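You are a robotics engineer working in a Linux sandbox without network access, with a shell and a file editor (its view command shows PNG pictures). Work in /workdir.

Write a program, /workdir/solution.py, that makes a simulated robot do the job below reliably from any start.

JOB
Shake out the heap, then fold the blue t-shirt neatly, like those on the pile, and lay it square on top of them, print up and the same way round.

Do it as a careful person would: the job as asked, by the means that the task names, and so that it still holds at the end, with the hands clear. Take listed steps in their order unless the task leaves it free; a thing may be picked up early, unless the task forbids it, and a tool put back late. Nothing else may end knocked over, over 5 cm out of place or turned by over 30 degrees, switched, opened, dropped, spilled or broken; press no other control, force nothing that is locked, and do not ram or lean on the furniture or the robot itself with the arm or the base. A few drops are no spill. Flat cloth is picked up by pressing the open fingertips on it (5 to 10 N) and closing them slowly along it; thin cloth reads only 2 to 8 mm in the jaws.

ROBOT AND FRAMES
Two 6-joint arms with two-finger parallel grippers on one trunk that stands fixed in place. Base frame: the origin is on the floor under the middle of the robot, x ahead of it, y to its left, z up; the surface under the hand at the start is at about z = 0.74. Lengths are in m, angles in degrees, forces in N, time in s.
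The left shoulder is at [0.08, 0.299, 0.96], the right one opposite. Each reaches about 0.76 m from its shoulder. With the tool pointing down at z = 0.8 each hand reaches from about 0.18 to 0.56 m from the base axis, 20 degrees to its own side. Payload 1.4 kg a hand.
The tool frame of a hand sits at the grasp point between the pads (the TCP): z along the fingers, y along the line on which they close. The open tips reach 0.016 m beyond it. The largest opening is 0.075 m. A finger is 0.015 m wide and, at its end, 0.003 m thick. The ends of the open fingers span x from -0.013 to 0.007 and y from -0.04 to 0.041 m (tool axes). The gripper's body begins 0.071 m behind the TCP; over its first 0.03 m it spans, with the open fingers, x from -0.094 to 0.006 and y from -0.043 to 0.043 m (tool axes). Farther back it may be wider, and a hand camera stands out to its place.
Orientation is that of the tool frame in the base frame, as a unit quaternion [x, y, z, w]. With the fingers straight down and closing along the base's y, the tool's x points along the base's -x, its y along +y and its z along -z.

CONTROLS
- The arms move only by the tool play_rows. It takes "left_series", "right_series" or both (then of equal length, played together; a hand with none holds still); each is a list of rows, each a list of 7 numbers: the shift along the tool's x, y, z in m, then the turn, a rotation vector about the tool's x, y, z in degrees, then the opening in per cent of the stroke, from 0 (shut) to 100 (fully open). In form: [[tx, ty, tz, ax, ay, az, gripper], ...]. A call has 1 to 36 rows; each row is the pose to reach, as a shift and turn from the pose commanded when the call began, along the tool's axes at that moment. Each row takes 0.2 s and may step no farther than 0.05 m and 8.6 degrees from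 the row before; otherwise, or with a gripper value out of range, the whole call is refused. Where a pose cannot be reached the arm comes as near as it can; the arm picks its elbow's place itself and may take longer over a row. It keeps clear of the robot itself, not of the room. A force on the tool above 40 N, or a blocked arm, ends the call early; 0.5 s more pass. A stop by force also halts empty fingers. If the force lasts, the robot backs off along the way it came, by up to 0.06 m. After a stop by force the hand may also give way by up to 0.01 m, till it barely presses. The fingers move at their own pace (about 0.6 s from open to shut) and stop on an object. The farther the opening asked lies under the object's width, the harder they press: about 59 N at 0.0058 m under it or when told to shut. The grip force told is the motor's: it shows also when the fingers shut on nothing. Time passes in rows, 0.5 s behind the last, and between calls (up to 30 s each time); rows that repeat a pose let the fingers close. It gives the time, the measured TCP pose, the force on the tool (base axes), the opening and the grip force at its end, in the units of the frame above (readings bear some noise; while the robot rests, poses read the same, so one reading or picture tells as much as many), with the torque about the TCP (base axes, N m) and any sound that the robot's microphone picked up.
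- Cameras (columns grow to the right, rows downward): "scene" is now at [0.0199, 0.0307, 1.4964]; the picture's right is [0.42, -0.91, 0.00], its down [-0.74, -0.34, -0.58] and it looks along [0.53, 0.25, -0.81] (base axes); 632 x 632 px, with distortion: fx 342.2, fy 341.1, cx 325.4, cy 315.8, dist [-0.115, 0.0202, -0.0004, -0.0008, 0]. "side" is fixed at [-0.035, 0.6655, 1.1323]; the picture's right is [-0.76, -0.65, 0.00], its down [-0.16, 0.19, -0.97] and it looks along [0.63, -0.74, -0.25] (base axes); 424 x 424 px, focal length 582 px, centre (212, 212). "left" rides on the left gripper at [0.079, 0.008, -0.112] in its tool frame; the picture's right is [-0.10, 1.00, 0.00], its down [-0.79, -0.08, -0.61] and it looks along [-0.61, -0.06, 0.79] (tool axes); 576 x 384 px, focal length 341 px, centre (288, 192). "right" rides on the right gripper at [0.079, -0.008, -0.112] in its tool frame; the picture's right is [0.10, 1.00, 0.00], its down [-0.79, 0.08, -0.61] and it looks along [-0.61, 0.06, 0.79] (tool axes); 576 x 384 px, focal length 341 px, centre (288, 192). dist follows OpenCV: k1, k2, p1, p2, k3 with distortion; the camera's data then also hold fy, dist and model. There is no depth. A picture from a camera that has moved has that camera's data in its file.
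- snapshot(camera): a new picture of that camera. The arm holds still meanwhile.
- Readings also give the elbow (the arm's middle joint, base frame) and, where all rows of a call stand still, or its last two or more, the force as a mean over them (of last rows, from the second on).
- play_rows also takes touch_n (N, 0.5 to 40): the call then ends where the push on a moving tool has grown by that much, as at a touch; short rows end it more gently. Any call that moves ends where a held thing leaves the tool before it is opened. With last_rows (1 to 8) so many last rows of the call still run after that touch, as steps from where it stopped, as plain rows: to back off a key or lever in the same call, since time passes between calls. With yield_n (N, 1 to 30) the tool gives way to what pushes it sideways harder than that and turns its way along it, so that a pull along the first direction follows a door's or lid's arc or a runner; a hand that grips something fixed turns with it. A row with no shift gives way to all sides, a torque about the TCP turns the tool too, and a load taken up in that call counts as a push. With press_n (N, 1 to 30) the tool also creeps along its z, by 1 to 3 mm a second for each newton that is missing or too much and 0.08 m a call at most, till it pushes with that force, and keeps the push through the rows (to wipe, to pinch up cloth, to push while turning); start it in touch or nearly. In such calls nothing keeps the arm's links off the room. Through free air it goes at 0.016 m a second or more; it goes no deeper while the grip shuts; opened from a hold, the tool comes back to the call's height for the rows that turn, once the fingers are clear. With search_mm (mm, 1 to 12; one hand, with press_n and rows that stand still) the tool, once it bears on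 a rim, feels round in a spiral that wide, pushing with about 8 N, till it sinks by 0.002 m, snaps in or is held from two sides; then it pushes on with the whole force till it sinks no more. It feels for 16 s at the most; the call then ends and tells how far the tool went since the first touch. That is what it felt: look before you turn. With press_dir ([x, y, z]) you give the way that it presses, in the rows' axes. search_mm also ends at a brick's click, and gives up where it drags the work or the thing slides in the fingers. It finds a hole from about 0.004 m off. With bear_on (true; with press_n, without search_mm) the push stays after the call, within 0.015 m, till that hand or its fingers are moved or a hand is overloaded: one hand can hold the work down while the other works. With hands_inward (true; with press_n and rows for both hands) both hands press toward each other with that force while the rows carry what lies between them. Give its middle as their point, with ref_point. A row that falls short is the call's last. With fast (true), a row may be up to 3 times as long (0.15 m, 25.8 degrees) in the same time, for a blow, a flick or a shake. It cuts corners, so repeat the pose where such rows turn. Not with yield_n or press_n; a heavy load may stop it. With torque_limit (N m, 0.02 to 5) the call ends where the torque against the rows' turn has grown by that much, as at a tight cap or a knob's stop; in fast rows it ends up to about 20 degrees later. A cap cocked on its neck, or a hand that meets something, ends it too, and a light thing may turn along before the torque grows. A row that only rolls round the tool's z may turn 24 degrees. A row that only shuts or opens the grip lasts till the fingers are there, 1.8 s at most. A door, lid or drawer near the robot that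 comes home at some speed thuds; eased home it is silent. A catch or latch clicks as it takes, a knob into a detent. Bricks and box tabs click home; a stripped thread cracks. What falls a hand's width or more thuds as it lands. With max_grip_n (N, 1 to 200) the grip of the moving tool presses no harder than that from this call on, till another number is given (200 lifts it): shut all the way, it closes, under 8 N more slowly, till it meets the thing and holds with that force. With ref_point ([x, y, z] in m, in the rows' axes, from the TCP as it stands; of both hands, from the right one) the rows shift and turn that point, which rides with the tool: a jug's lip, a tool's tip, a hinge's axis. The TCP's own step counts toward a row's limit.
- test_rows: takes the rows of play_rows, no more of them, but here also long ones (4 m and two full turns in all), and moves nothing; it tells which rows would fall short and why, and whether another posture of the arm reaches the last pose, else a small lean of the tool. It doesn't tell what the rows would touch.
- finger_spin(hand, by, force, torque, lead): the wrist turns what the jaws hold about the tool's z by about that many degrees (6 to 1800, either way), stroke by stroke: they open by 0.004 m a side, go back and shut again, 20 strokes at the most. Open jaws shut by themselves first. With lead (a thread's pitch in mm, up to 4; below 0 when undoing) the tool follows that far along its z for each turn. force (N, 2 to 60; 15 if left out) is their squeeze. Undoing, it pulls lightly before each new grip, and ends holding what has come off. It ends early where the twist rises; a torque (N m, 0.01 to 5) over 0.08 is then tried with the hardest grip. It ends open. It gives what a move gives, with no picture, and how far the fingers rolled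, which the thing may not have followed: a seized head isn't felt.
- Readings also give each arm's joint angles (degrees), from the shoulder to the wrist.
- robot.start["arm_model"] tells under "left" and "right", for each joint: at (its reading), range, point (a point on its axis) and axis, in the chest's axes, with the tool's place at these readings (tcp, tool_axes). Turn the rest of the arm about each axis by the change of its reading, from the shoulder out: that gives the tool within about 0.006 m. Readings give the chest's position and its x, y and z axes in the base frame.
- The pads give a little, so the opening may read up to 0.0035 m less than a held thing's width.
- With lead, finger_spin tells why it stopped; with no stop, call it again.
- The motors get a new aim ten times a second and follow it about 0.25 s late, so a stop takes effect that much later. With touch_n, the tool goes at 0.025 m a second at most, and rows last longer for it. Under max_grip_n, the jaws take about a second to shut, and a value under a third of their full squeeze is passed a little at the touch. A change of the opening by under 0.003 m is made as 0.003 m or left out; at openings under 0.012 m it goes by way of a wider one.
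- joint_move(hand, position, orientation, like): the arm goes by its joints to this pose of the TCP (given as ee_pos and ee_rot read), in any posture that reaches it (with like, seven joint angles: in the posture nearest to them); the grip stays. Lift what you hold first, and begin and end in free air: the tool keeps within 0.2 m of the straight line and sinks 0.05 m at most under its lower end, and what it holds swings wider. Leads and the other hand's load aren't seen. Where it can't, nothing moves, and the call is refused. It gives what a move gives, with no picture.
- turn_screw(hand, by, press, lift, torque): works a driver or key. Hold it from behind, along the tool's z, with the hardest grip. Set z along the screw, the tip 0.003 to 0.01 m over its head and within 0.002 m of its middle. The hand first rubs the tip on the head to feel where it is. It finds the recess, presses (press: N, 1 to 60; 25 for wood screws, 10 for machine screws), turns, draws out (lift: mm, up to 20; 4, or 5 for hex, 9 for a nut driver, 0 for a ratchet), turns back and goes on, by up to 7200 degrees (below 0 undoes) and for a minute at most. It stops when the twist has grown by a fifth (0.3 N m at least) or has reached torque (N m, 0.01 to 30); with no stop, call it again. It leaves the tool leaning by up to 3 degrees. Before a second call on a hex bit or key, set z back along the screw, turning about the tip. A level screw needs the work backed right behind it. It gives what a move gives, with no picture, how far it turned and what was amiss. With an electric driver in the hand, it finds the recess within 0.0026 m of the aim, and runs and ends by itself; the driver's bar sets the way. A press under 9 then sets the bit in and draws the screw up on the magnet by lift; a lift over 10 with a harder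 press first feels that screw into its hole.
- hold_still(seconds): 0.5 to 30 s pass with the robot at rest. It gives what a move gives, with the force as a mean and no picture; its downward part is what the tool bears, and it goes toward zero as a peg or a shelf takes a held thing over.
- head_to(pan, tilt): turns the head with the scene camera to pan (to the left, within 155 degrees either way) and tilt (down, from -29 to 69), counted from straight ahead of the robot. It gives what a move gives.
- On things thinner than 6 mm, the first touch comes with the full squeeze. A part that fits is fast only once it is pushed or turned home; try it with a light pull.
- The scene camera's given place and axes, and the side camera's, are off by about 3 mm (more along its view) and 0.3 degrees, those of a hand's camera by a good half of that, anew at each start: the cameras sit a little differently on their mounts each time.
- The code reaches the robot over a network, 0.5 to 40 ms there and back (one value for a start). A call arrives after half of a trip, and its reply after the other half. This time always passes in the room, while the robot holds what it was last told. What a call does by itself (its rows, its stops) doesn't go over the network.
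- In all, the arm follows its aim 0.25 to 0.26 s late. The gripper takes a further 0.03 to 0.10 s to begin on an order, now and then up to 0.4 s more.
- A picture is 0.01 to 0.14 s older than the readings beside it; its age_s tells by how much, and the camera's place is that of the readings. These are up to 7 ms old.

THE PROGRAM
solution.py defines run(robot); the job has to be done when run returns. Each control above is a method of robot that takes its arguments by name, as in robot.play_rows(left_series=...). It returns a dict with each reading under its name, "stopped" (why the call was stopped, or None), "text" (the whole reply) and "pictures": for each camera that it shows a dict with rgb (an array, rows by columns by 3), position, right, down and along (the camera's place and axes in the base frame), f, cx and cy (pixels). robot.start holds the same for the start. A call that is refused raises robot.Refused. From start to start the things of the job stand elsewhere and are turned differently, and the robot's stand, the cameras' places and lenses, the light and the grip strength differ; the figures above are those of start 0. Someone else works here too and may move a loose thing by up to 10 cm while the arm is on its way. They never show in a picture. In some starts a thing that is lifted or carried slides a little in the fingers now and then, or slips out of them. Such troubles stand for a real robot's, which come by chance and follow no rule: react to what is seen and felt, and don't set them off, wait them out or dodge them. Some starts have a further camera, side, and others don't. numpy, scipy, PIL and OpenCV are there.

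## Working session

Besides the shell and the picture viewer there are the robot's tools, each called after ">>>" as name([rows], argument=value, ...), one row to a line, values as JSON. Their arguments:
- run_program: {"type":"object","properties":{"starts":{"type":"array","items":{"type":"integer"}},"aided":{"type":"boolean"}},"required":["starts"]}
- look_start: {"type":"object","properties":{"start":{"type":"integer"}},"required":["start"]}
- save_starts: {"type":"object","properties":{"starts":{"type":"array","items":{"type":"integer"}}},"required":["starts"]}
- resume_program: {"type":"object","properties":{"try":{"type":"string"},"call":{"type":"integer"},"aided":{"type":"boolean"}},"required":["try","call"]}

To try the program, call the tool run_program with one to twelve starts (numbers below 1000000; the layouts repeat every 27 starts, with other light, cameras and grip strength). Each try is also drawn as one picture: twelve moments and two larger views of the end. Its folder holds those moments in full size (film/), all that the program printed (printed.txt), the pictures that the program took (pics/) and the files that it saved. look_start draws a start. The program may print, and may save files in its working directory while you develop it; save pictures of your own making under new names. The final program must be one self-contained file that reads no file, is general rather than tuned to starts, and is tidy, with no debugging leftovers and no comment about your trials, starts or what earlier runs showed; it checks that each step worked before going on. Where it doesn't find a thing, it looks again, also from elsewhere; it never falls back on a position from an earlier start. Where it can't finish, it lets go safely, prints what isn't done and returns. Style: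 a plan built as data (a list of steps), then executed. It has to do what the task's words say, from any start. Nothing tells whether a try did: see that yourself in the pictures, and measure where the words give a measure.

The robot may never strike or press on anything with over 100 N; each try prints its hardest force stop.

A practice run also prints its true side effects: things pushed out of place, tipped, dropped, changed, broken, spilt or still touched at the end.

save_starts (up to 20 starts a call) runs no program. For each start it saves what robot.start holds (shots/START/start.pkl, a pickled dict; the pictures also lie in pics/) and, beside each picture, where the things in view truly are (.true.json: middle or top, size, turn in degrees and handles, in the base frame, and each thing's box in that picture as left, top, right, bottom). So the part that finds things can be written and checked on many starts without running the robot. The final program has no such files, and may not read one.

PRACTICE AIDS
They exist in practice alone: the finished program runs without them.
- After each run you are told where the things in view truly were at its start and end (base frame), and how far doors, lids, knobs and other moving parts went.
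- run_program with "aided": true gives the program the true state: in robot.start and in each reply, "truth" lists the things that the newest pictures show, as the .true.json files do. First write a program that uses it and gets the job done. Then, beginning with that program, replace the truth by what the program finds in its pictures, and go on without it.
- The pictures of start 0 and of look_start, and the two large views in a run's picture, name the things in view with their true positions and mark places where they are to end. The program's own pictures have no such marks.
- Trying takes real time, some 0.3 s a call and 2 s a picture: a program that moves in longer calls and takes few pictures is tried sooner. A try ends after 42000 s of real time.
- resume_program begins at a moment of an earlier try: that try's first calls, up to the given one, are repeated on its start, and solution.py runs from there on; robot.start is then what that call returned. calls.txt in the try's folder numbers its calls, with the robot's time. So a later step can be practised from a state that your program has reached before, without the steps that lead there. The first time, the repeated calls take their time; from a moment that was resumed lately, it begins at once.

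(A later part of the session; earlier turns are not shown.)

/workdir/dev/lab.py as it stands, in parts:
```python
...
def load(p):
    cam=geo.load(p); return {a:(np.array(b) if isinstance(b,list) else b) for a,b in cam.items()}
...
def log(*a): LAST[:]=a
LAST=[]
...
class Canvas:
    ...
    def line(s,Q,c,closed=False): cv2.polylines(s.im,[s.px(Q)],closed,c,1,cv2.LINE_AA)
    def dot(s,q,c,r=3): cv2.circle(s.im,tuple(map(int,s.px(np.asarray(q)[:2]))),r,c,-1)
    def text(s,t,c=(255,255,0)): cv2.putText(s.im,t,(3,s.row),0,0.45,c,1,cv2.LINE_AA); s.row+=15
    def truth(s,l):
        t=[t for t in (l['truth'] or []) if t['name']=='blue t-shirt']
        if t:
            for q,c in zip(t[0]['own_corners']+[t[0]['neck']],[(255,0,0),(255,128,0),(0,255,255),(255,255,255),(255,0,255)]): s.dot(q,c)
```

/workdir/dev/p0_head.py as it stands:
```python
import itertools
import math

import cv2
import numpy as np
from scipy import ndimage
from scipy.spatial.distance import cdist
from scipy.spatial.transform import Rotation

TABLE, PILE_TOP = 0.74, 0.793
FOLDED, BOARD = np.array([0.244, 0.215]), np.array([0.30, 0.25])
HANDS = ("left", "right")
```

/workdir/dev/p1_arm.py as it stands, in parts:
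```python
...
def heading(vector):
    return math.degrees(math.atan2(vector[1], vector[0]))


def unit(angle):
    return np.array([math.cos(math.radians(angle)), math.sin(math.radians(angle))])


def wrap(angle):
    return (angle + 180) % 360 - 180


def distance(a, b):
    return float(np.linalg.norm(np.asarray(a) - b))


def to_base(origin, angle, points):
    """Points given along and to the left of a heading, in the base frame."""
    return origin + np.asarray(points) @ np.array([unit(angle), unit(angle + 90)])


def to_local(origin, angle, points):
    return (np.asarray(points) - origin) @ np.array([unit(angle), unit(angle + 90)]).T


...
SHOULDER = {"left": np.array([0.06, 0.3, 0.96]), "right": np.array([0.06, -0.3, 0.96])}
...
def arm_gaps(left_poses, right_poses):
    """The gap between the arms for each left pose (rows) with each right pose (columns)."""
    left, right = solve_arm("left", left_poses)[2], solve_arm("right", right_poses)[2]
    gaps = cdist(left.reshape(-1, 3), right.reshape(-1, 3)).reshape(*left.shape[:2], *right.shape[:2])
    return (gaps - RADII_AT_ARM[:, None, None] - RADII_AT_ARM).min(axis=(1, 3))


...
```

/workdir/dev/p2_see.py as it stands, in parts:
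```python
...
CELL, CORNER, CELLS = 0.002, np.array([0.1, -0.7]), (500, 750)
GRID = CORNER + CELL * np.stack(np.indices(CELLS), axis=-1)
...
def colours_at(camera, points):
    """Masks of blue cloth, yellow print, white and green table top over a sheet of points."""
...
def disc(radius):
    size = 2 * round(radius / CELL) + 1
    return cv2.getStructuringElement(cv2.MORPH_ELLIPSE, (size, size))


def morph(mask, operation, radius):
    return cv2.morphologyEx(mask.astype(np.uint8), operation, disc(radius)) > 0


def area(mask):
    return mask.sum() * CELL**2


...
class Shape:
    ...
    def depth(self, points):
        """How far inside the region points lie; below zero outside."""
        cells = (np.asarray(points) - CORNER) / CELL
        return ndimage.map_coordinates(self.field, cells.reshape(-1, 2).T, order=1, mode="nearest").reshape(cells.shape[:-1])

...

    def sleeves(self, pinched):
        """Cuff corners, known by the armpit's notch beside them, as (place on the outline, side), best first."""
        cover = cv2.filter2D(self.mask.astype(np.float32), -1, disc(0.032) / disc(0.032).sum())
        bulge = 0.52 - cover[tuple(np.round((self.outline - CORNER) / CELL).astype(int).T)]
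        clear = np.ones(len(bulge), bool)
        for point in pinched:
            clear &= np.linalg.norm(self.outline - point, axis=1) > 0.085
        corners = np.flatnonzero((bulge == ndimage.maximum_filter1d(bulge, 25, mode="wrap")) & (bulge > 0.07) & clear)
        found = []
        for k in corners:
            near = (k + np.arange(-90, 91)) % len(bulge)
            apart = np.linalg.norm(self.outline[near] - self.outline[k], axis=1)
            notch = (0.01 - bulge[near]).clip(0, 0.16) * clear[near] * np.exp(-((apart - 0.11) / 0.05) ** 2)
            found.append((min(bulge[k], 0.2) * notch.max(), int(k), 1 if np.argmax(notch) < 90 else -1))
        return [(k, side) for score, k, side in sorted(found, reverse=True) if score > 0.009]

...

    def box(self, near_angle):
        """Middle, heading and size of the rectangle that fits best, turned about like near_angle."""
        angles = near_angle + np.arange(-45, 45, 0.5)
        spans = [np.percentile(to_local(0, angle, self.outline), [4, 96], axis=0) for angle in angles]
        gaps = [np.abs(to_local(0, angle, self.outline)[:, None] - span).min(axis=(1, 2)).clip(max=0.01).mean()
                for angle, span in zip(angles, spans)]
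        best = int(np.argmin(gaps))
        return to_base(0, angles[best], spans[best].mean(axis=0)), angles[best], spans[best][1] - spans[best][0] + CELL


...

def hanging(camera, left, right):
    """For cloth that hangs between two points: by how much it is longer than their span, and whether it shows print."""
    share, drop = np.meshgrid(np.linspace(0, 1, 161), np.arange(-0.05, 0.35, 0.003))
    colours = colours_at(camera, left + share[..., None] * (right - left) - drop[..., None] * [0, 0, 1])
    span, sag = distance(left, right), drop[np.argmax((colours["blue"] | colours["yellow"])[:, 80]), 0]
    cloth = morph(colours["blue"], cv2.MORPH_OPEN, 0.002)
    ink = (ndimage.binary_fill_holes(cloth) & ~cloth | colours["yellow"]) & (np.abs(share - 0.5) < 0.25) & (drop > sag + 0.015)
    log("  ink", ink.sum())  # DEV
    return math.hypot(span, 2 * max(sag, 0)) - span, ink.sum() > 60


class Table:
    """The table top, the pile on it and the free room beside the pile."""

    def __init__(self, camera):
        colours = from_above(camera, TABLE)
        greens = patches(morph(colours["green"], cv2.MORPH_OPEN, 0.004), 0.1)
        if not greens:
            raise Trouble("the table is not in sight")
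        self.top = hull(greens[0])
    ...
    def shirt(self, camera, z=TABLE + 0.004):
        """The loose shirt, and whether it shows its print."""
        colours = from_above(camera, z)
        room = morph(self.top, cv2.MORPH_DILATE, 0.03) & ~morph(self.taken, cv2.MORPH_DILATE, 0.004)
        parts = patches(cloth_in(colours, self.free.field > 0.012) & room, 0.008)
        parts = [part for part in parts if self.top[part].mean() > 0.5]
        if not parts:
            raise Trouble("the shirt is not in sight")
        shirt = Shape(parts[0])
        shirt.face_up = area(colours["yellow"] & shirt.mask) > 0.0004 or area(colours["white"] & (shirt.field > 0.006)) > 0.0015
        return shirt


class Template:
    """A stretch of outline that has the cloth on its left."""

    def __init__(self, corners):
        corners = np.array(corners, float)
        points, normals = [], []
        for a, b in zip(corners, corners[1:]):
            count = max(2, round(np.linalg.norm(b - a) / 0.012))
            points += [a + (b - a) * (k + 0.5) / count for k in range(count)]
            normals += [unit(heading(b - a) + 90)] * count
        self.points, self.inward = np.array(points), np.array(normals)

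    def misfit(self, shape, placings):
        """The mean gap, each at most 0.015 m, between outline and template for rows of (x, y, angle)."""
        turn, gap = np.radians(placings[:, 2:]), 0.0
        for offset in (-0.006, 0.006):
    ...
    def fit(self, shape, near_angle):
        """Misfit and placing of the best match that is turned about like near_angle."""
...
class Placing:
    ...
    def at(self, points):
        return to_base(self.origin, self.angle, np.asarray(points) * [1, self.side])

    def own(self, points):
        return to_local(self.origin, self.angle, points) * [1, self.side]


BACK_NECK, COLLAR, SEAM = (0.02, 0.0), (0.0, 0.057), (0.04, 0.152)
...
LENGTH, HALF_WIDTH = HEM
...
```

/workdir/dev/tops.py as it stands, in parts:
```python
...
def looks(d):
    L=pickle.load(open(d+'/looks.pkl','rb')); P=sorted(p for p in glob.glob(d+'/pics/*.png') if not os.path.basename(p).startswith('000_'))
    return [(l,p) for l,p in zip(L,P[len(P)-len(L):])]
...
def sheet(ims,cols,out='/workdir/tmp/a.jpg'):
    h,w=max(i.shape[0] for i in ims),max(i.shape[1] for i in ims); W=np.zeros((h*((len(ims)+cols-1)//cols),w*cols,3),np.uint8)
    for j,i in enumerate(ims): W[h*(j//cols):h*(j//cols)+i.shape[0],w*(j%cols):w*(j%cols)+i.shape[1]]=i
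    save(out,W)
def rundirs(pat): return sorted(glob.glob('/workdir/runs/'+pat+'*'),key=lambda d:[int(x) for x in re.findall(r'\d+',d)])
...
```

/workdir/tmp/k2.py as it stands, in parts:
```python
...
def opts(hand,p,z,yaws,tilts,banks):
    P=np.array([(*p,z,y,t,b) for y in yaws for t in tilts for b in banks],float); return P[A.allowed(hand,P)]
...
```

View /workdir/tmp/a.jpg

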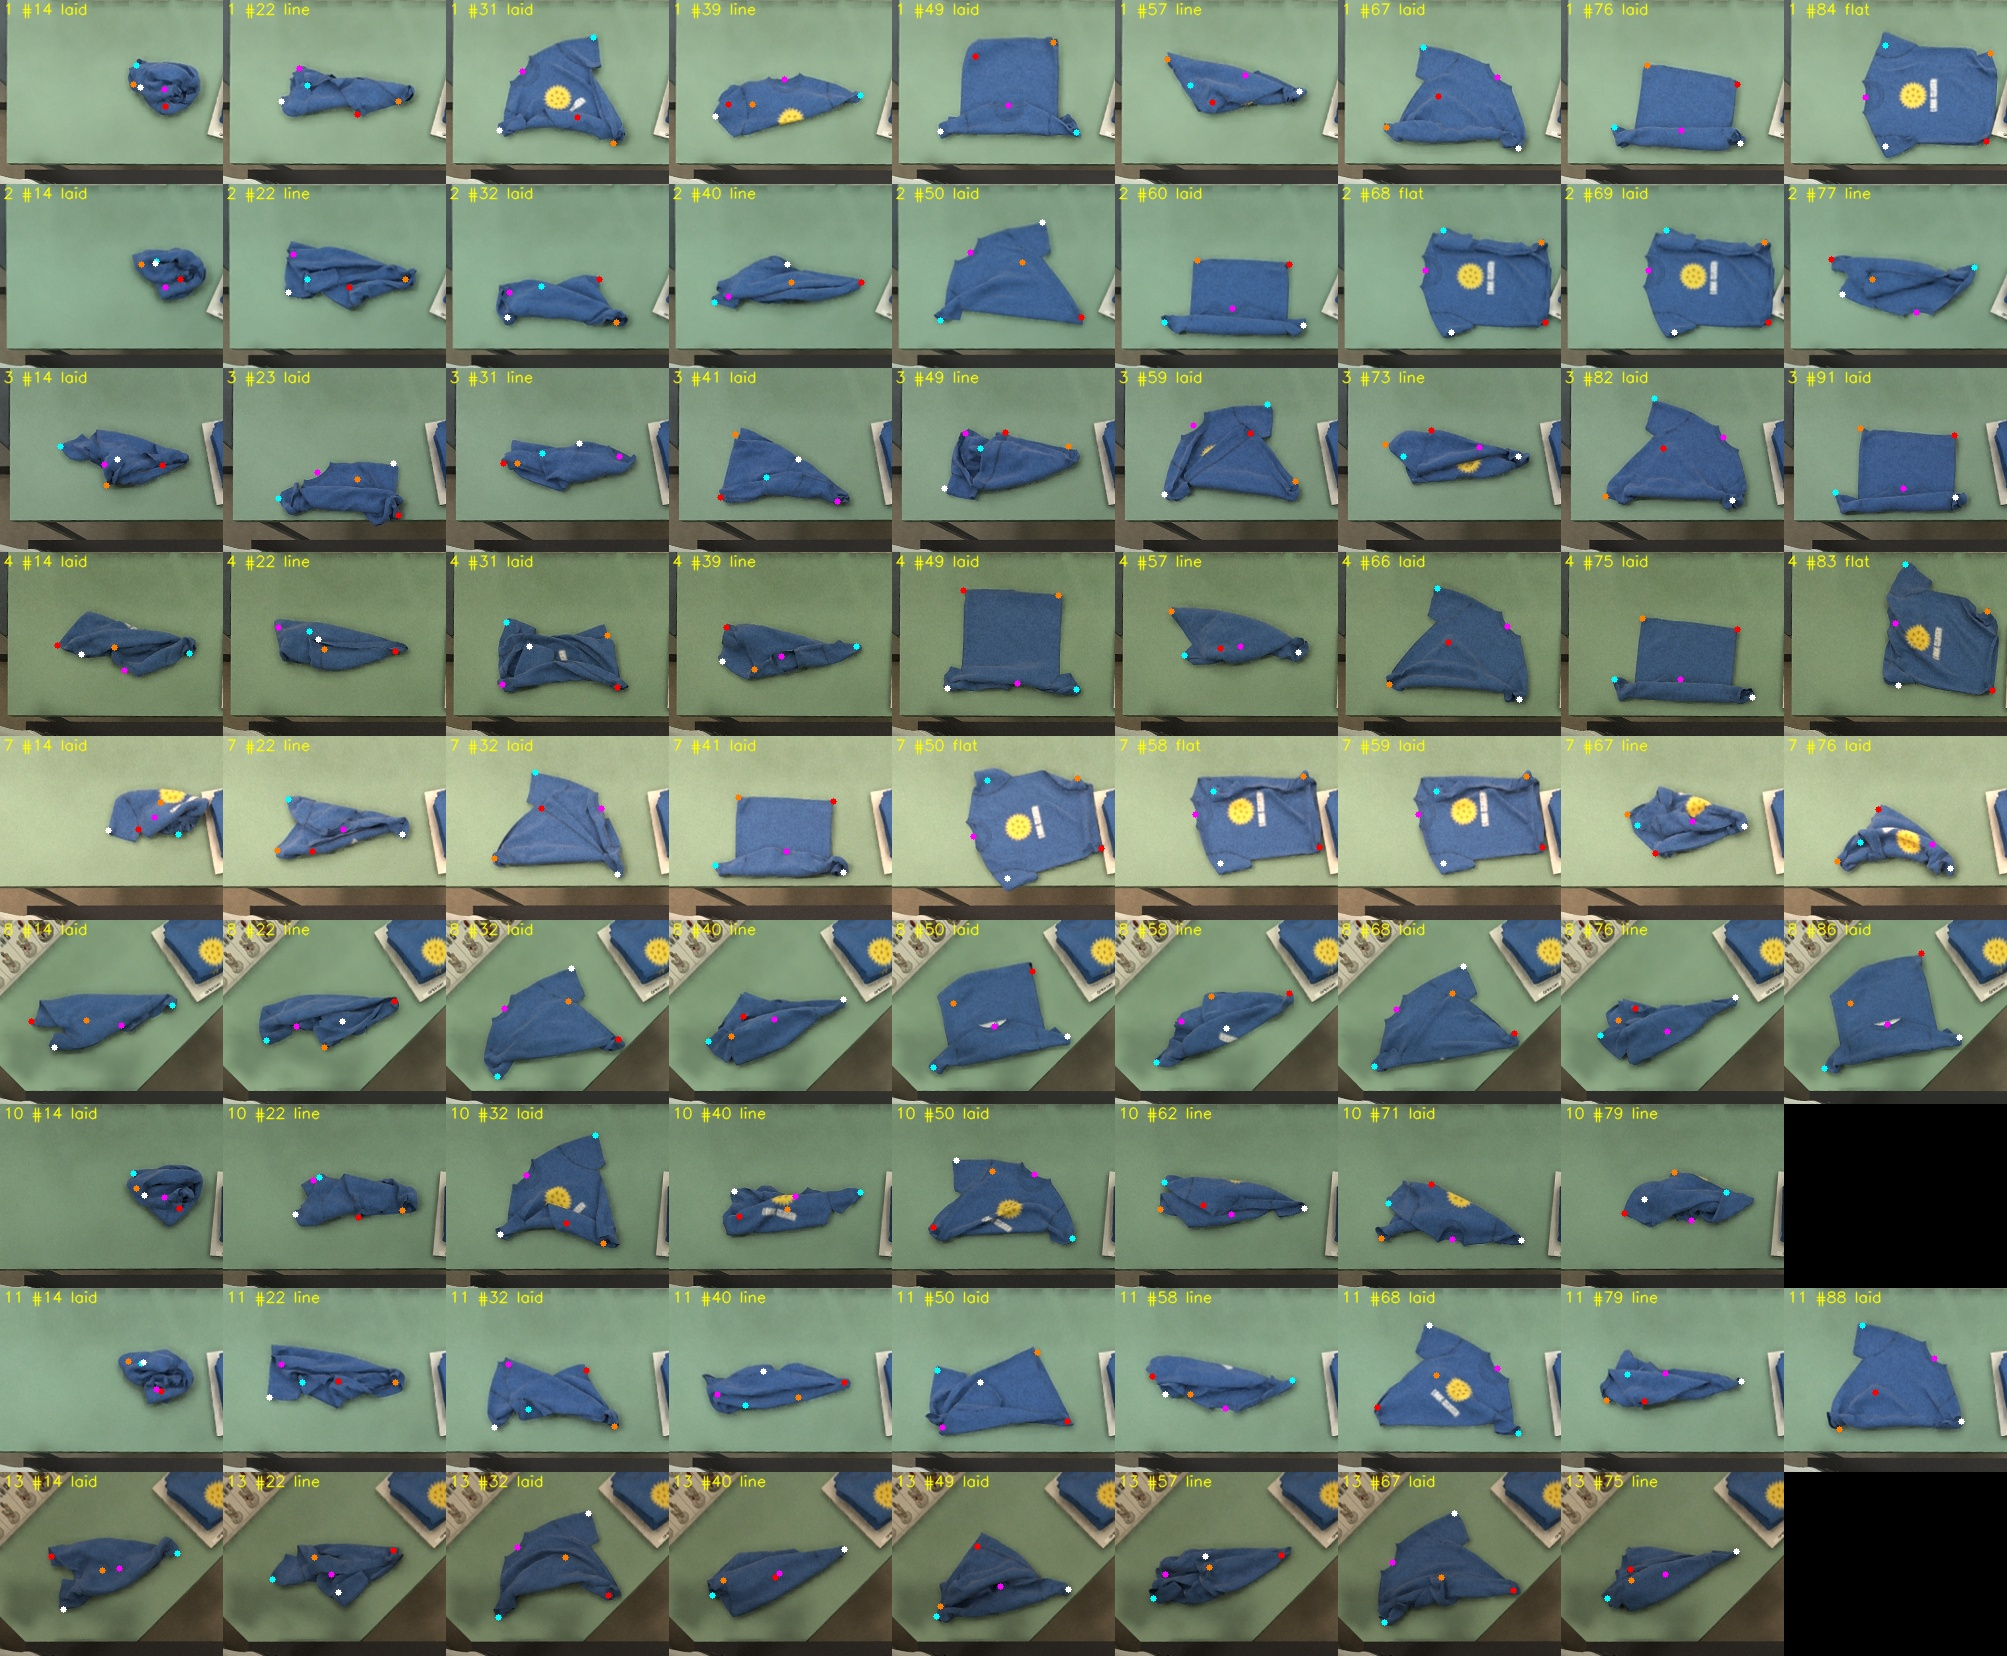

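```bash
cd /workdir && grep -n "def " dev/p3_side_old.py | sed -n 1,60p | tr '\n' ' '; echo; for r in 009_start13 010_start0 011_start0; do echo $r; grep -c "def turn_over" runs/$r/solution.py; done; sed -n '/def turn_over/,/^    def /p' dev/p3_side_old.py; sed -n '/def spread/,/^    def /p' runs/010_start0/solution.py
```

```text
10:def roomiest(table, side, angles, on_table, in_reach): 15:    def placed(point): 27:    def __init__(self, robot): 34:    def picture(self, tag=""): 39:    def park(self, hands=HANDS): 48:    def survey(self): 59:    def lay_out(self, table): 73:    def clear_view(self, tag=""): 90:    def grips(self, points, yaws=None): 100:    def pinch(self, points, yaws=None): 106:        def at(hand, z): 114:    def check_hold(self, hands): 119:    def release(self, hands, press=0.0): 126:    def lay_line(self): 128:        def over(point, z, tilt): 137:    def stretch(self, place, longest): 161:    def shake_out(self): 168:    def spread(self): 182:    def first_grips(self, shirt): 191:    def side_grips(self, shirt): 216:    def side_corners(self, shirt, placing): 219:    def far_side(self, shirt, template): 226:    def corner(shirt, placing, point): 232:    def lay_across(self): 234:        def place(span, out=0.22, z=1.22, tilt=70): 244:    def draw_by_side(self): 248:        def place(span, out=0.1, z=1.23, tilt=70): 263:    def fold_first_side(self): 289:    def fold_over(self, points, crease, angle, layers): 302:    def fold_second_side(self): 316:    def fold_hem(self): 326:    def lay_on_pile(self): 336:        def pair(centre, towards): 342:        def stage(centre, share, z, tilt): 362:    def let_go(self): 389:def run(robot): 
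009_start13
0
010_start0
0
011_start0
0
    def spread(self):
        """Lays the shirt out between two hands till a sleeve and the hem corner of its side can be taken."""
        for _ in range(ROUNDS):
            shirt = self.clear_view("laid")
            self.side_grip = next((points for points in self.side_grips(shirt) if self.grips(points)), None)
            if self.side_grip:
                return
            self.pinch({"left": next((point for point in self.first_grips(shirt) if self.grips({"left": point})),
                                     shirt.tip_toward(180))})
            self.lay_line()
            self.pinch({"right": self.table.shirt(self.picture("line")).tip_toward(self.spreading.angle + 180)})
            self.lay_across()
        raise Trouble("the shirt does not open")

    def first_grips(self, shirt):
```

```bash
cd /workdir && sed -n '/def draw_by_side/,/def fold_over/p' dev/p3_side_old.py | head -32; for s in 0 1 2 3 4 5 6 7 8 9 10 13; do grep -E "LOOK (flat|drawn|side)" runs/010_start$s/log.txt | sed -e "s/'centre.*top_z'://" -e "s/'own_corners'://" -e "s/'lies_open'://" | head -2 | sed "s/^/$s/" | cut -c1-190; done
```

```text
    def draw_by_side(self):
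        """Lifts the shirt by one side and draws it flat to the folding place; tells how it lies there."""
        self.pinch(self.side_grip)

        def place(span, out=0.1, z=1.23, tilt=70):
            along = math.sqrt(max(span**2 - 0.085**2, 0.01))
            return {"left": facing("left", self.folding.at((LENGTH - INSET - along, out)), z + 0.085, tilt),
                    "right": facing("right", self.folding.at((LENGTH - INSET, out)), z, tilt)}

        span = self.stretch(place, 0.39) - 0.012
        stages = [place(span, 0.3, 1.19, 85), place(span, -0.09, 0.82, 15), place(span, PULLED["right"][1], TABLE + TOUCH + PULLED["right"][2], 0)]
        stages[-1]["left"][:2] += self.folding.at((0, PULLED["left"][1] - PULLED["right"][1])) - self.folding.origin
        self.arms.play({hand: [(stage[hand], None) for stage in stages] for hand in HANDS}, speed=0.27)
        self.check_hold(HANDS)
        shirt = self.table.shirt(self.picture("drawn"))
        misfit, placing = self.far_side(shirt, OUTER_SIDE)
        log("  drawn misfit %.4f" % misfit, placing.origin, placing.angle, placing.side, "area", shirt.area, "ink", len(shirt.sun), len(shirt.letters))  # DEV
        return (placing if misfit < 0.007 else None), shirt.face_up

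    def fold_first_side(self):
        """Lays the shirt on its face and folds the near side in."""
        arms = self.arms
        for _ in range(3):
            placing, face_up = self.draw_by_side()
            if placing and not face_up:
                break
            arms.play({hand: [(facing(hand, self.folding.at((self.folding.own(arms.pose[hand][:2])[0], -0.1)), 0.768), None)]
                       for hand in HANDS})
            self.release(HANDS)
            self.let_go_at = {}
            if not placing:
                raise Trouble("the shirt does not lie flat")
0  #86 LOOK drawn { 0.877,  [[0.3, -0.145, 0.783], [0.608, -0.145, 0.742], [0.546, 0.208, 0.741], [0.229, 0.164, 0.872]],  0.85, 'neck': [0.425, 0.305, 0.742]}
1  #71 LOOK drawn { 0.878,  [[0.484, -0.096, 0.742], [0.336, -0.111, 0.789], [0.223, 0.171, 0.867], [0.494, 0.197, 0.743]],  0.74, 'neck': [0.381, 0.286, 0.742]}
2  #102 LOOK drawn { 0.885,  [[0.543, -0.121, 0.742], [0.248, -0.148, 0.775], [0.242, 0.203, 0.852], [0.579, 0.21, 0.745]],  0.69, 'neck': [0.39, 0.257, 0.742]}
3  #38 LOOK drawn { 0.883,  [[0.322, -0.124, 0.799], [0.538, -0.11, 0.742], [0.647, 0.228, 0.741], [0.232, 0.159, 0.86]],  0.71, 'neck': [0.414, 0.24, 0.776]}
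3  #65 LOOK drawn { 0.873,  [[0.664, 0.14, 0.754], [0.66, -0.019, 0.748], [0.307, -0.132, 0.778], [0.445, 0.054, 0.756]],  0.57, 'neck': [0.259, 0.064, 0.861]}
4  #52 LOOK drawn { 0.872,  [[0.262, -0.151, 0.793], [0.439, -0.103, 0.745], [0.656, 0.115, 0.743], [0.251, 0.159, 0.855]],  0.61, 'neck': [0.407, 0.255, 0.742]}
4  #95 LOOK drawn { 0.877,  [[0.463, -0.19, 0.742], [0.284, -0.129, 0.779], [0.254, 0.086, 0.851], [0.647, 0.086, 0.741]],  0.67, 'neck': [0.395, 0.216, 0.742]}
5  #37 LOOK drawn { 0.878,  [[0.509, -0.157, 0.742], [0.311, -0.124, 0.791], [0.234, 0.149, 0.862], [0.563, 0.168, 0.745]],  0.69, 'neck': [0.399, 0.288, 0.742]}
6  #38 LOOK drawn { 0.875,  [[0.514, -0.21, 0.742], [0.265, -0.134, 0.786], [0.213, 0.161, 0.863], [0.546, 0.126, 0.746]],  0.7, 'neck': [0.417, 0.156, 0.748]}
6  #65 LOOK drawn { 0.879,  [[0.627, 0.065, 0.742], [0.503, -0.153, 0.748], [0.236, -0.163, 0.778], [0.399, 0.074, 0.762]],  0.55, 'neck': [0.213, 0.066, 0.858]}
8  #84 LOOK drawn { 0.878,  [[0.34, -0.093, 0.796], [0.579, -0.024, 0.742], [0.559, 0.288, 0.745], [0.233, 0.172, 0.86]],  0.71, 'neck': [0.403, 0.256, 0.753]}
13  #52 LOOK drawn { 0.878,  [[0.618, 0.017, 0.742], [0.581, 0.24, 0.752], [0.371, 0.139, 0.763], [0.373, -0.09, 0.778]],  0.49, 'neck': [0.254, 0.065, 0.847]}
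```

```bash
cd /workdir && cat > dev/pinches.py <<'E'
exec(open('/workdir/dev/lab.py').read())
rows=[]
for run in sys.argv[1].split(','):
  for d in rundirs(run):
    if not os.path.exists(d+'/moves.pkl'): continue
    for m in pickle.load(open(d+'/moves.pkl','rb')):
        R=m['rows']; r=m['r']
        if len(R)<2 or r['stopped']: continue
        for h in R[-1]:
            if R[-1][h][6]==0 and R[-2][h][6]>10:
                c=R[-1][h]; rot=Rotation.from_quat(r[h+'_ee_rot']); tip=r[h+'_ee_pos']+rot.apply([0,0,0.016]); e=to_local(c[:2],c[3],tip[:2])
                away=c[:2]-SHOULDER[h][:2]
                rows.append((d.split('/')[-1],m['n'],h[0],np.linalg.norm(away),wrap(c[3]-heading(away)),c[4],R[-2][h][6],np.degrees(np.arcsin(rot.apply([0,1,0])[2])),e[0]*1000,e[1]*1000,tip[2],r[h+'_wrist_force'][2],r[h+'_gripper_width']*1000))
A=np.array([r[3:] for r in rows]); H=np.array([r[2] for r in rows]); miss=A[:,-1]<0.7
print(len(rows),miss.sum())
for r in rows:
    if r[-1]<0.7: print('%s #%d %s d%.2f yaw%4.0f t%3.0f o%3.0f bank%5.1f along%4.0f lat%4.0f z%.3f F%3.0f w%.1f'%r)
for h in 'lr':
  for name,sel in (('near',(A[:,0]<0.45)&(abs(A[:,1])<60)),('mid',(A[:,0]>=0.45)&(A[:,0]<0.6)),('far',A[:,0]>=0.6),('sideways',abs(A[:,1])>=60)):
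    k=sel&(H==h)
    if k.any(): print(h,name,k.sum(),'miss',miss[k].sum(),'mean',A[k][:,4:].mean(0).round(3),'sd',A[k][:,4:].std(0).round(3))
E
python3 dev/pinches.py 016,017
```

```text
404 12
016_start2 #62 l d0.22 yaw   0 t  2 o 50 bank -2.6 along  -3 lat  -6 z0.742 F 15 w0.0
016_start3 #86 l d0.31 yaw  11 t 23 o 50 bank -2.3 along  -1 lat -13 z0.744 F 20 w0.0
016_start7 #64 l d0.31 yaw  14 t 23 o 50 bank  0.2 along -12 lat  -0 z0.738 F 18 w0.0
016_start9 #25 r d0.58 yaw   0 t 20 o 50 bank  0.7 along  23 lat   5 z0.757 F  7 w0.0
016_start9 #84 r d0.55 yaw   0 t 17 o 50 bank  1.0 along   5 lat   3 z0.751 F  9 w0.0
017_start0 #52 r d0.34 yaw  68 t  5 o 50 bank -3.1 along  -3 lat -14 z0.752 F 13 w0.0
017_start0 #53 r d0.35 yaw  67 t  5 o 70 bank -4.2 along   2 lat -21 z0.743 F 10 w0.0
017_start6 #78 r d0.63 yaw   0 t 35 o 50 bank  0.2 along  16 lat   2 z0.751 F  5 w0.0
017_start6 #79 r d0.63 yaw   0 t 35 o 70 bank  0.5 along  21 lat   2 z0.751 F  7 w0.0
017_start6 #80 r d0.63 yaw   0 t 32 o 90 bank  0.6 along  27 lat   4 z0.753 F  9 w0.0
017_start6 #86 r d0.66 yaw   0 t 41 o 50 bank  0.5 along  23 lat   3 z0.755 F  8 w0.0
017_start7 #43 r d0.58 yaw   0 t 23 o 50 bank  0.6 along   7 lat   2 z0.747 F  6 w0.0
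l near 116 miss 3 mean [-0.602  4.579 -2.187  0.743  9.21   3.628] sd [0.947 5.032 3.459 0.003 3.706 1.483]
l mid 101 miss 0 mean [-0.331  6.881 -1.774  0.746  6.157  9.371] sd [ 0.472  5.039  2.627  0.012  2.561 13.179]
l far 8 miss 0 mean [ 0.166 15.282  1.415  0.748  5.538  2.938] sd [0.169 5.165 2.185 0.008 1.284 0.698]
l sideways 14 miss 0 mean [ 1.348 -1.058  6.99   0.741  8.471  3.457] sd [1.253 2.608 6.393 0.002 2.249 0.742]
r near 41 miss 0 mean [0.408 4.937 2.816 0.744 8.173 4.276] sd [0.7   2.127 3.504 0.002 2.064 1.313]
r mid 97 miss 3 mean [0.415 6.731 2.901 0.75  5.687 9.847] sd [ 0.646  5.805  4.125  0.012  2.287 13.246]
r far 15 miss 4 mean [ 0.48  19.583  2.139  0.753  6.213  1.52 ] sd [0.153 3.376 1.906 0.004 1.102 1.021]
r sideways 20 miss 2 mean [-1.18  -0.532 -6.672  0.751  5.665 16.765] sd [ 1.067  2.217  4.514  0.009  3.352 16.884]
```

```bash
cd /workdir && python3 - <<'E'
p='dev/p2_see.py'; s=open(p).read()
a=s.index("    def sleeves(self, pinched):"); b=s.index("    def box(self, near_angle):")
s=s[:a]+'''    def far_cuff(self, angle):
        """A cuff at the far end toward a heading, known by the armpit's notch beside it, or None.

        Returns its corner, and 1 if the shoulder goes on to the left from there, else -1.
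        """
        cover = cv2.filter2D(self.mask.astype(np.float32), -1, disc(0.032) / disc(0.032).sum())
        bulge = 0.52 - cover[tuple(np.round((self.outline - CORNER) / CELL).astype(int).T)]
        short = (self.outline @ unit(angle)).max() - self.outline @ unit(angle)
        found = []
        for k in np.flatnonzero((bulge == ndimage.maximum_filter1d(bulge, 25, mode="wrap")) & (bulge > 0.07) & (short < 0.04)):
            near = (k + np.arange(-90, 91)) % len(bulge)
            apart = np.linalg.norm(self.outline[near] - self.outline[k], axis=1)
            notch = (0.01 - bulge[near]).clip(0, 0.16) * (short[near] < 0.17) * np.exp(-((apart - 0.11) / 0.05) ** 2)
            found.append((min(bulge[k], 0.2) * notch.max(), k, 1 if np.argmax(notch) < 90 else -1))
        score, k, side = max(found, default=(0, 0, 0))
        log("  cuff score %.4f" % score, self.outline[k], side)  # DEV
        return (self.outline[k], side) if score > 0.009 else None

    def collar_heading(self, sun, near_angle):
        """The heading from the middle of the print to the dip between the collar's two peaks."""
        turns, reaches = np.arange(-45, 46), np.arange(0.12, 0.22, 0.001)
        rays = sun + reaches[:, None, None] * np.array([unit(near_angle + turn) for turn in turns])
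        reach = (self.depth(rays) / CELL + 0.5).clip(0, 1).sum(axis=0) * 0.001
        pattern = np.interp(np.abs(np.arange(-27, 28)), [0, 10, 18, 22, 27], [0.157, 0.162, 0.183, 0.177, 0.176])
        bend = np.vander(np.linspace(-1, 1, len(pattern)), 3)
        pattern -= bend @ np.linalg.lstsq(bend, pattern, rcond=None)[0]
        match = np.correlate(reach, pattern) / (pattern @ pattern) - (turns[27:-27] / 30) ** 2
        log("  collar match %.2f turn %d" % (match.max(), turns[27:-27][np.argmax(match)]))  # DEV
        return near_angle + turns[27:-27][np.argmax(match)]

'''+s[b:]
a=s.index("def hanging(camera"); b=s.index("class Table:")
s=s[:a]+'''def slack_between(camera, left, right):
    """By how much the cloth that hangs between two points is longer than their span."""
    drop = np.arange(-0.05, 0.35, 0.003)
    colours = colours_at(camera, (left + right) / 2 - drop[:, None, None] * [0, 0, 1])
    span, sag = distance(left, right), drop[np.argmax(colours["blue"] | colours["yellow"])]
    return math.hypot(span, 2 * max(sag, 0)) - span


'''+s[b:]
s=s.replace('''        shirt.face_up = area(colours["yellow"] & shirt.mask) > 0.0004 or area(colours["white"] & (shirt.field > 0.006)) > 0.0015
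''','''        sun = morph(colours["yellow"] & shirt.mask, cv2.MORPH_CLOSE, 0.008)
        shirt.sun, shirt.sun_area = GRID[sun].mean(axis=0) if area(sun) > 0.001 else None, area(sun)
''').replace('"""The loose shirt, and whether it shows its print."""','"""The loose shirt, with the middle of the sun in its print if that shows."""')
s=s.replace('''    """A stretch of outline that has the cloth on its left."""

    def __init__(self, corners):
        corners = np.array(corners, float)
        points, normals = [], []
        for a, b in zip(corners, corners[1:]):
''','''    """Stretches of outline that have the cloth on their left."""

    def __init__(self, *stretches):
        points, normals = [], []
        for a, b in np.array([pair for corners in stretches for pair in zip(corners, corners[1:])]):
''')
s+='''SUN = (0.175, 0.0)
NEAR_PART = Template([(0.027, 0.12), COLLAR, BACK_NECK, (0.0, -0.057), (0.036, -0.14)],
                     [(0.24, -HALF_WIDTH), (LENGTH, -HALF_WIDTH), (LENGTH, 0.08)])
'''
open(p,'w').write(s)
E
cat > tmp/f2.py <<'E'
exec(open('/workdir/dev/lab.py').read())
ims=[]
for run in sys.argv[1].split(','):
 for d in rundirs(run):
    L=looks(d); table=Table(load([p for l,p in L if l['tag']=='survey'][-1]))
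    for l,p in L:
        if l['tag']!='flat': continue
        cam=load(p); sh=table.shirt(cam); m,pl=NEAR_PART.fit(sh,-88 if table.pile[0][0]<0.6 else -72)
        c=Canvas(cam,xr=(0.17,0.75),yr=(-0.2,0.45),res=0.0021,text=f"{d.split('start')[-1]} #{l['n']} {m:.4f} A{sh.area:.3f}"); c.im=np.clip(c.im*1.3,0,255).astype(np.uint8)
        for q in pl.at(NEAR_PART.points): c.dot(q,(255,255,0),1)
        c.truth(l)
        if sh.sun is not None:
            h=sh.collar_heading(sh.sun,pl.angle+180); c.line(np.array([sh.sun,sh.sun+0.16*unit(h)]),(255,0,0)); c.text(f'{pl.own(sh.sun)} {sh.sun_area:.4f}'); c.text(LAST[0])
        ims.append(c.im)
sheet(ims,6)
E
python3 tmp/f2.py 017
```

```text
(no output)
```

View /workdir/tmp/a.jpg

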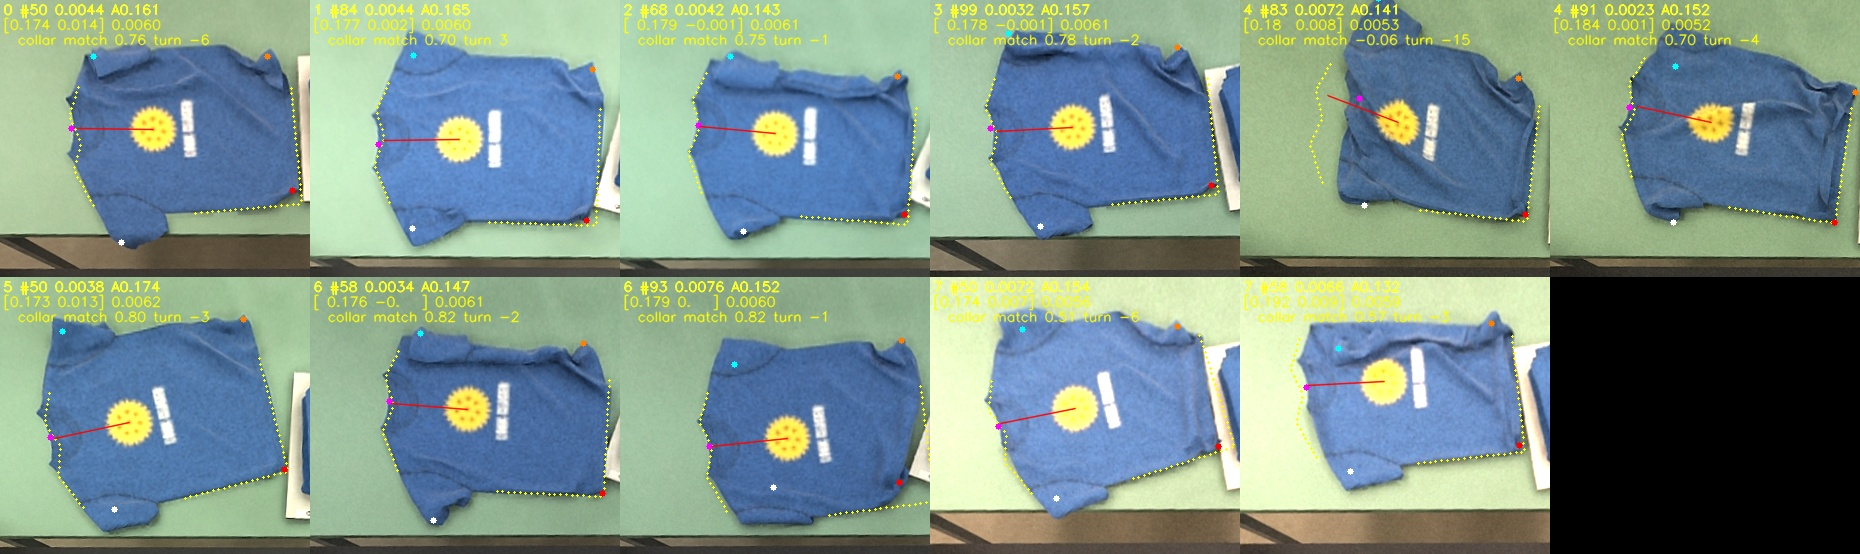

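```bash
cd /workdir && cat > tmp/k3.py <<'E'
exec(open('/workdir/tmp/k2.py').read().split('# pinch on')[0])
for c,ang in (((0.45,0.1),90),((0.42,0.1),90),((0.40,0.1),90),((0.42,0.1),80),((0.44,0.08),70),((0.41,0.08),70),((0.46,0.07),60),((0.42,0.07),60),((0.47,0.06),50)):
  for half in (0.057,):
   for flip in (0,180):
    pl,pr=[to_base(np.array(c),ang,(0,s*half)) for s in (1,-1)]
    L=opts('left',pl,0.728,ang-90+np.arange(-24,25,3),np.arange(-15,50,3),[0]); Rr=opts('right',pr,0.725,ang-90+flip+np.arange(-30,31,3),np.arange(-15,50,3),[0])
    if not len(L) or not len(Rr): continue
    g=arm_gaps(L,Rr); w=np.array([1,0.5,1])
    cost=np.linalg.norm((L[:,3:]-[ang-90,10,0])*w,axis=1)[:,None]**2+np.linalg.norm((Rr[:,3:]-[ang-90+flip,10,0])*w,axis=1)**2+1e7*np.maximum(0.03-g,0)
    i,j=np.unravel_index(cost.argmin(),g.shape); print(c,ang,half,flip,f'g{g[i,j]:.3f} {L[i,3:]-[ang-90,0,0]} {Rr[j,3:]-[ang-90+flip,0,0]}')
for P,ang in (((0.49,-0.3),4),((0.433,-0.323),-23),((0.5,-0.27),26),((0.72,-0.12),35),((0.72,-0.12),59)):
  A.pile=(np.array(P),ang)
  for half in (0.057,):
      out=''; flip=180
      for z,alongs in ((1.02,np.arange(0.14,-0.05,-0.01)),(0.815,[-0.1])):
        for along in alongs:
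          pl,pr=[to_base(np.array(P),ang,(along,s*half)) for s in (1,-1)]
          L=opts('left',pl,z,ang-90+np.arange(-20,21,10),np.arange(-15,76,7.5),np.arange(0,85,12)); Rr=opts('right',pr,z,ang-90+flip+np.arange(-30,21,10),np.arange(-15,76,7.5),-np.arange(0,85,12))
          if len(L) and len(Rr):
            g=arm_gaps(L,Rr)
            if g.max()>0.03 or z<0.9:
              cost=np.linalg.norm(L[:,3:]-[ang-90,30,30],axis=1)[:,None]**2+np.linalg.norm(Rr[:,3:]-[ang-90+flip,10,-30],axis=1)**2+1e7*np.maximum(0.03-g,0)
              i,j=np.unravel_index(cost.argmin(),g.shape); out+=f' | {along:.2f} g{g[i,j]:.3f} {L[i,3:]-[ang-90,0,0]} {Rr[j,3:]-[ang-90,0,0]}'; break
      print(P,ang,half,flip,out)
E
python3 tmp/k3.py | sed 's/  */ /g; s/\. / /g; s/\.\]/]/g'
```

```text
(0.45, 0.1) 90 0.057 0 g0.031 [-3 42 0] [27 27 0]
(0.42, 0.1) 90 0.057 0 g0.031 [-12 39 0] [27 24 0]
(0.4, 0.1) 90 0.057 0 g0.016 [-21 27 0] [30 18 0]
(0.4, 0.1) 90 0.057 180 g-0.039 [24 27 0] [-18 -12 0]
(0.42, 0.1) 80 0.057 0 g0.030 [-6 42 0] [27 21 0]
(0.42, 0.1) 80 0.057 180 g-0.015 [24 42 0] [ -9 -15 0]
(0.44, 0.08) 70 0.057 0 g0.030 [-6 42 0] [27 21 0]
(0.44, 0.08) 70 0.057 180 g-0.009 [ 6 42 0] [ -3 -12 0]
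(0.41, 0.08) 70 0.057 0 g0.031 [-6 42 0] [27 15 0]
(0.41, 0.08) 70 0.057 180 g0.029 [-3 42 0] [-9 0 0]
(0.46, 0.07) 60 0.057 0 g0.030 [-6 42 0] [27 21 0]
(0.46, 0.07) 60 0.057 180 g-0.009 [-6 42 0] [ 3 -12 0]
(0.42, 0.07) 60 0.057 0 g0.034 [ 0 27 0] [-27 -9 0]
(0.42, 0.07) 60 0.057 180 g0.033 [ 0 36 0] [0 6 0]
(0.47, 0.06) 50 0.057 0 g0.030 [-6 42 0] [27 21 0]
(0.47, 0.06) 50 0.057 180 g0.004 [-18 42 0] [12 -9 0]
(0.49, -0.3) 4 0.057 180 | 0.14 g0.076 [-10 45 84] [180 7.5 -36 ] | -0.10 g0.039 [ 0 30 24] [180 15 -24]
(0.433, -0.323) -23 0.057 180 | 0.10 g0.073 [ 0 37.5 84 ] [180 7.5 -24 ] | -0.10 g0.039 [ 0 30 24] [180 15 -24]
(0.5, -0.27) 26 0.057 180 | 0.14 g0.053 [ 0 52.5 48 ] [180 0 -36] | -0.10 g0.035 [-10 37.5 36 ] [160 7.5 -24 ]
(0.72, -0.12) 35 0.057 180 | 0.08 g0.065 [-10 52.5 72 ] [180 0 -84] | -0.10 g0.046 [ 0 45 24] [170 7.5 -24 ]
(0.72, -0.12) 59 0.057 180 | 0.08 g0.030 [-20 75 12] [170 -15 -84] | -0.10 g0.032 [-20 60 24] [150 0 -36]
```

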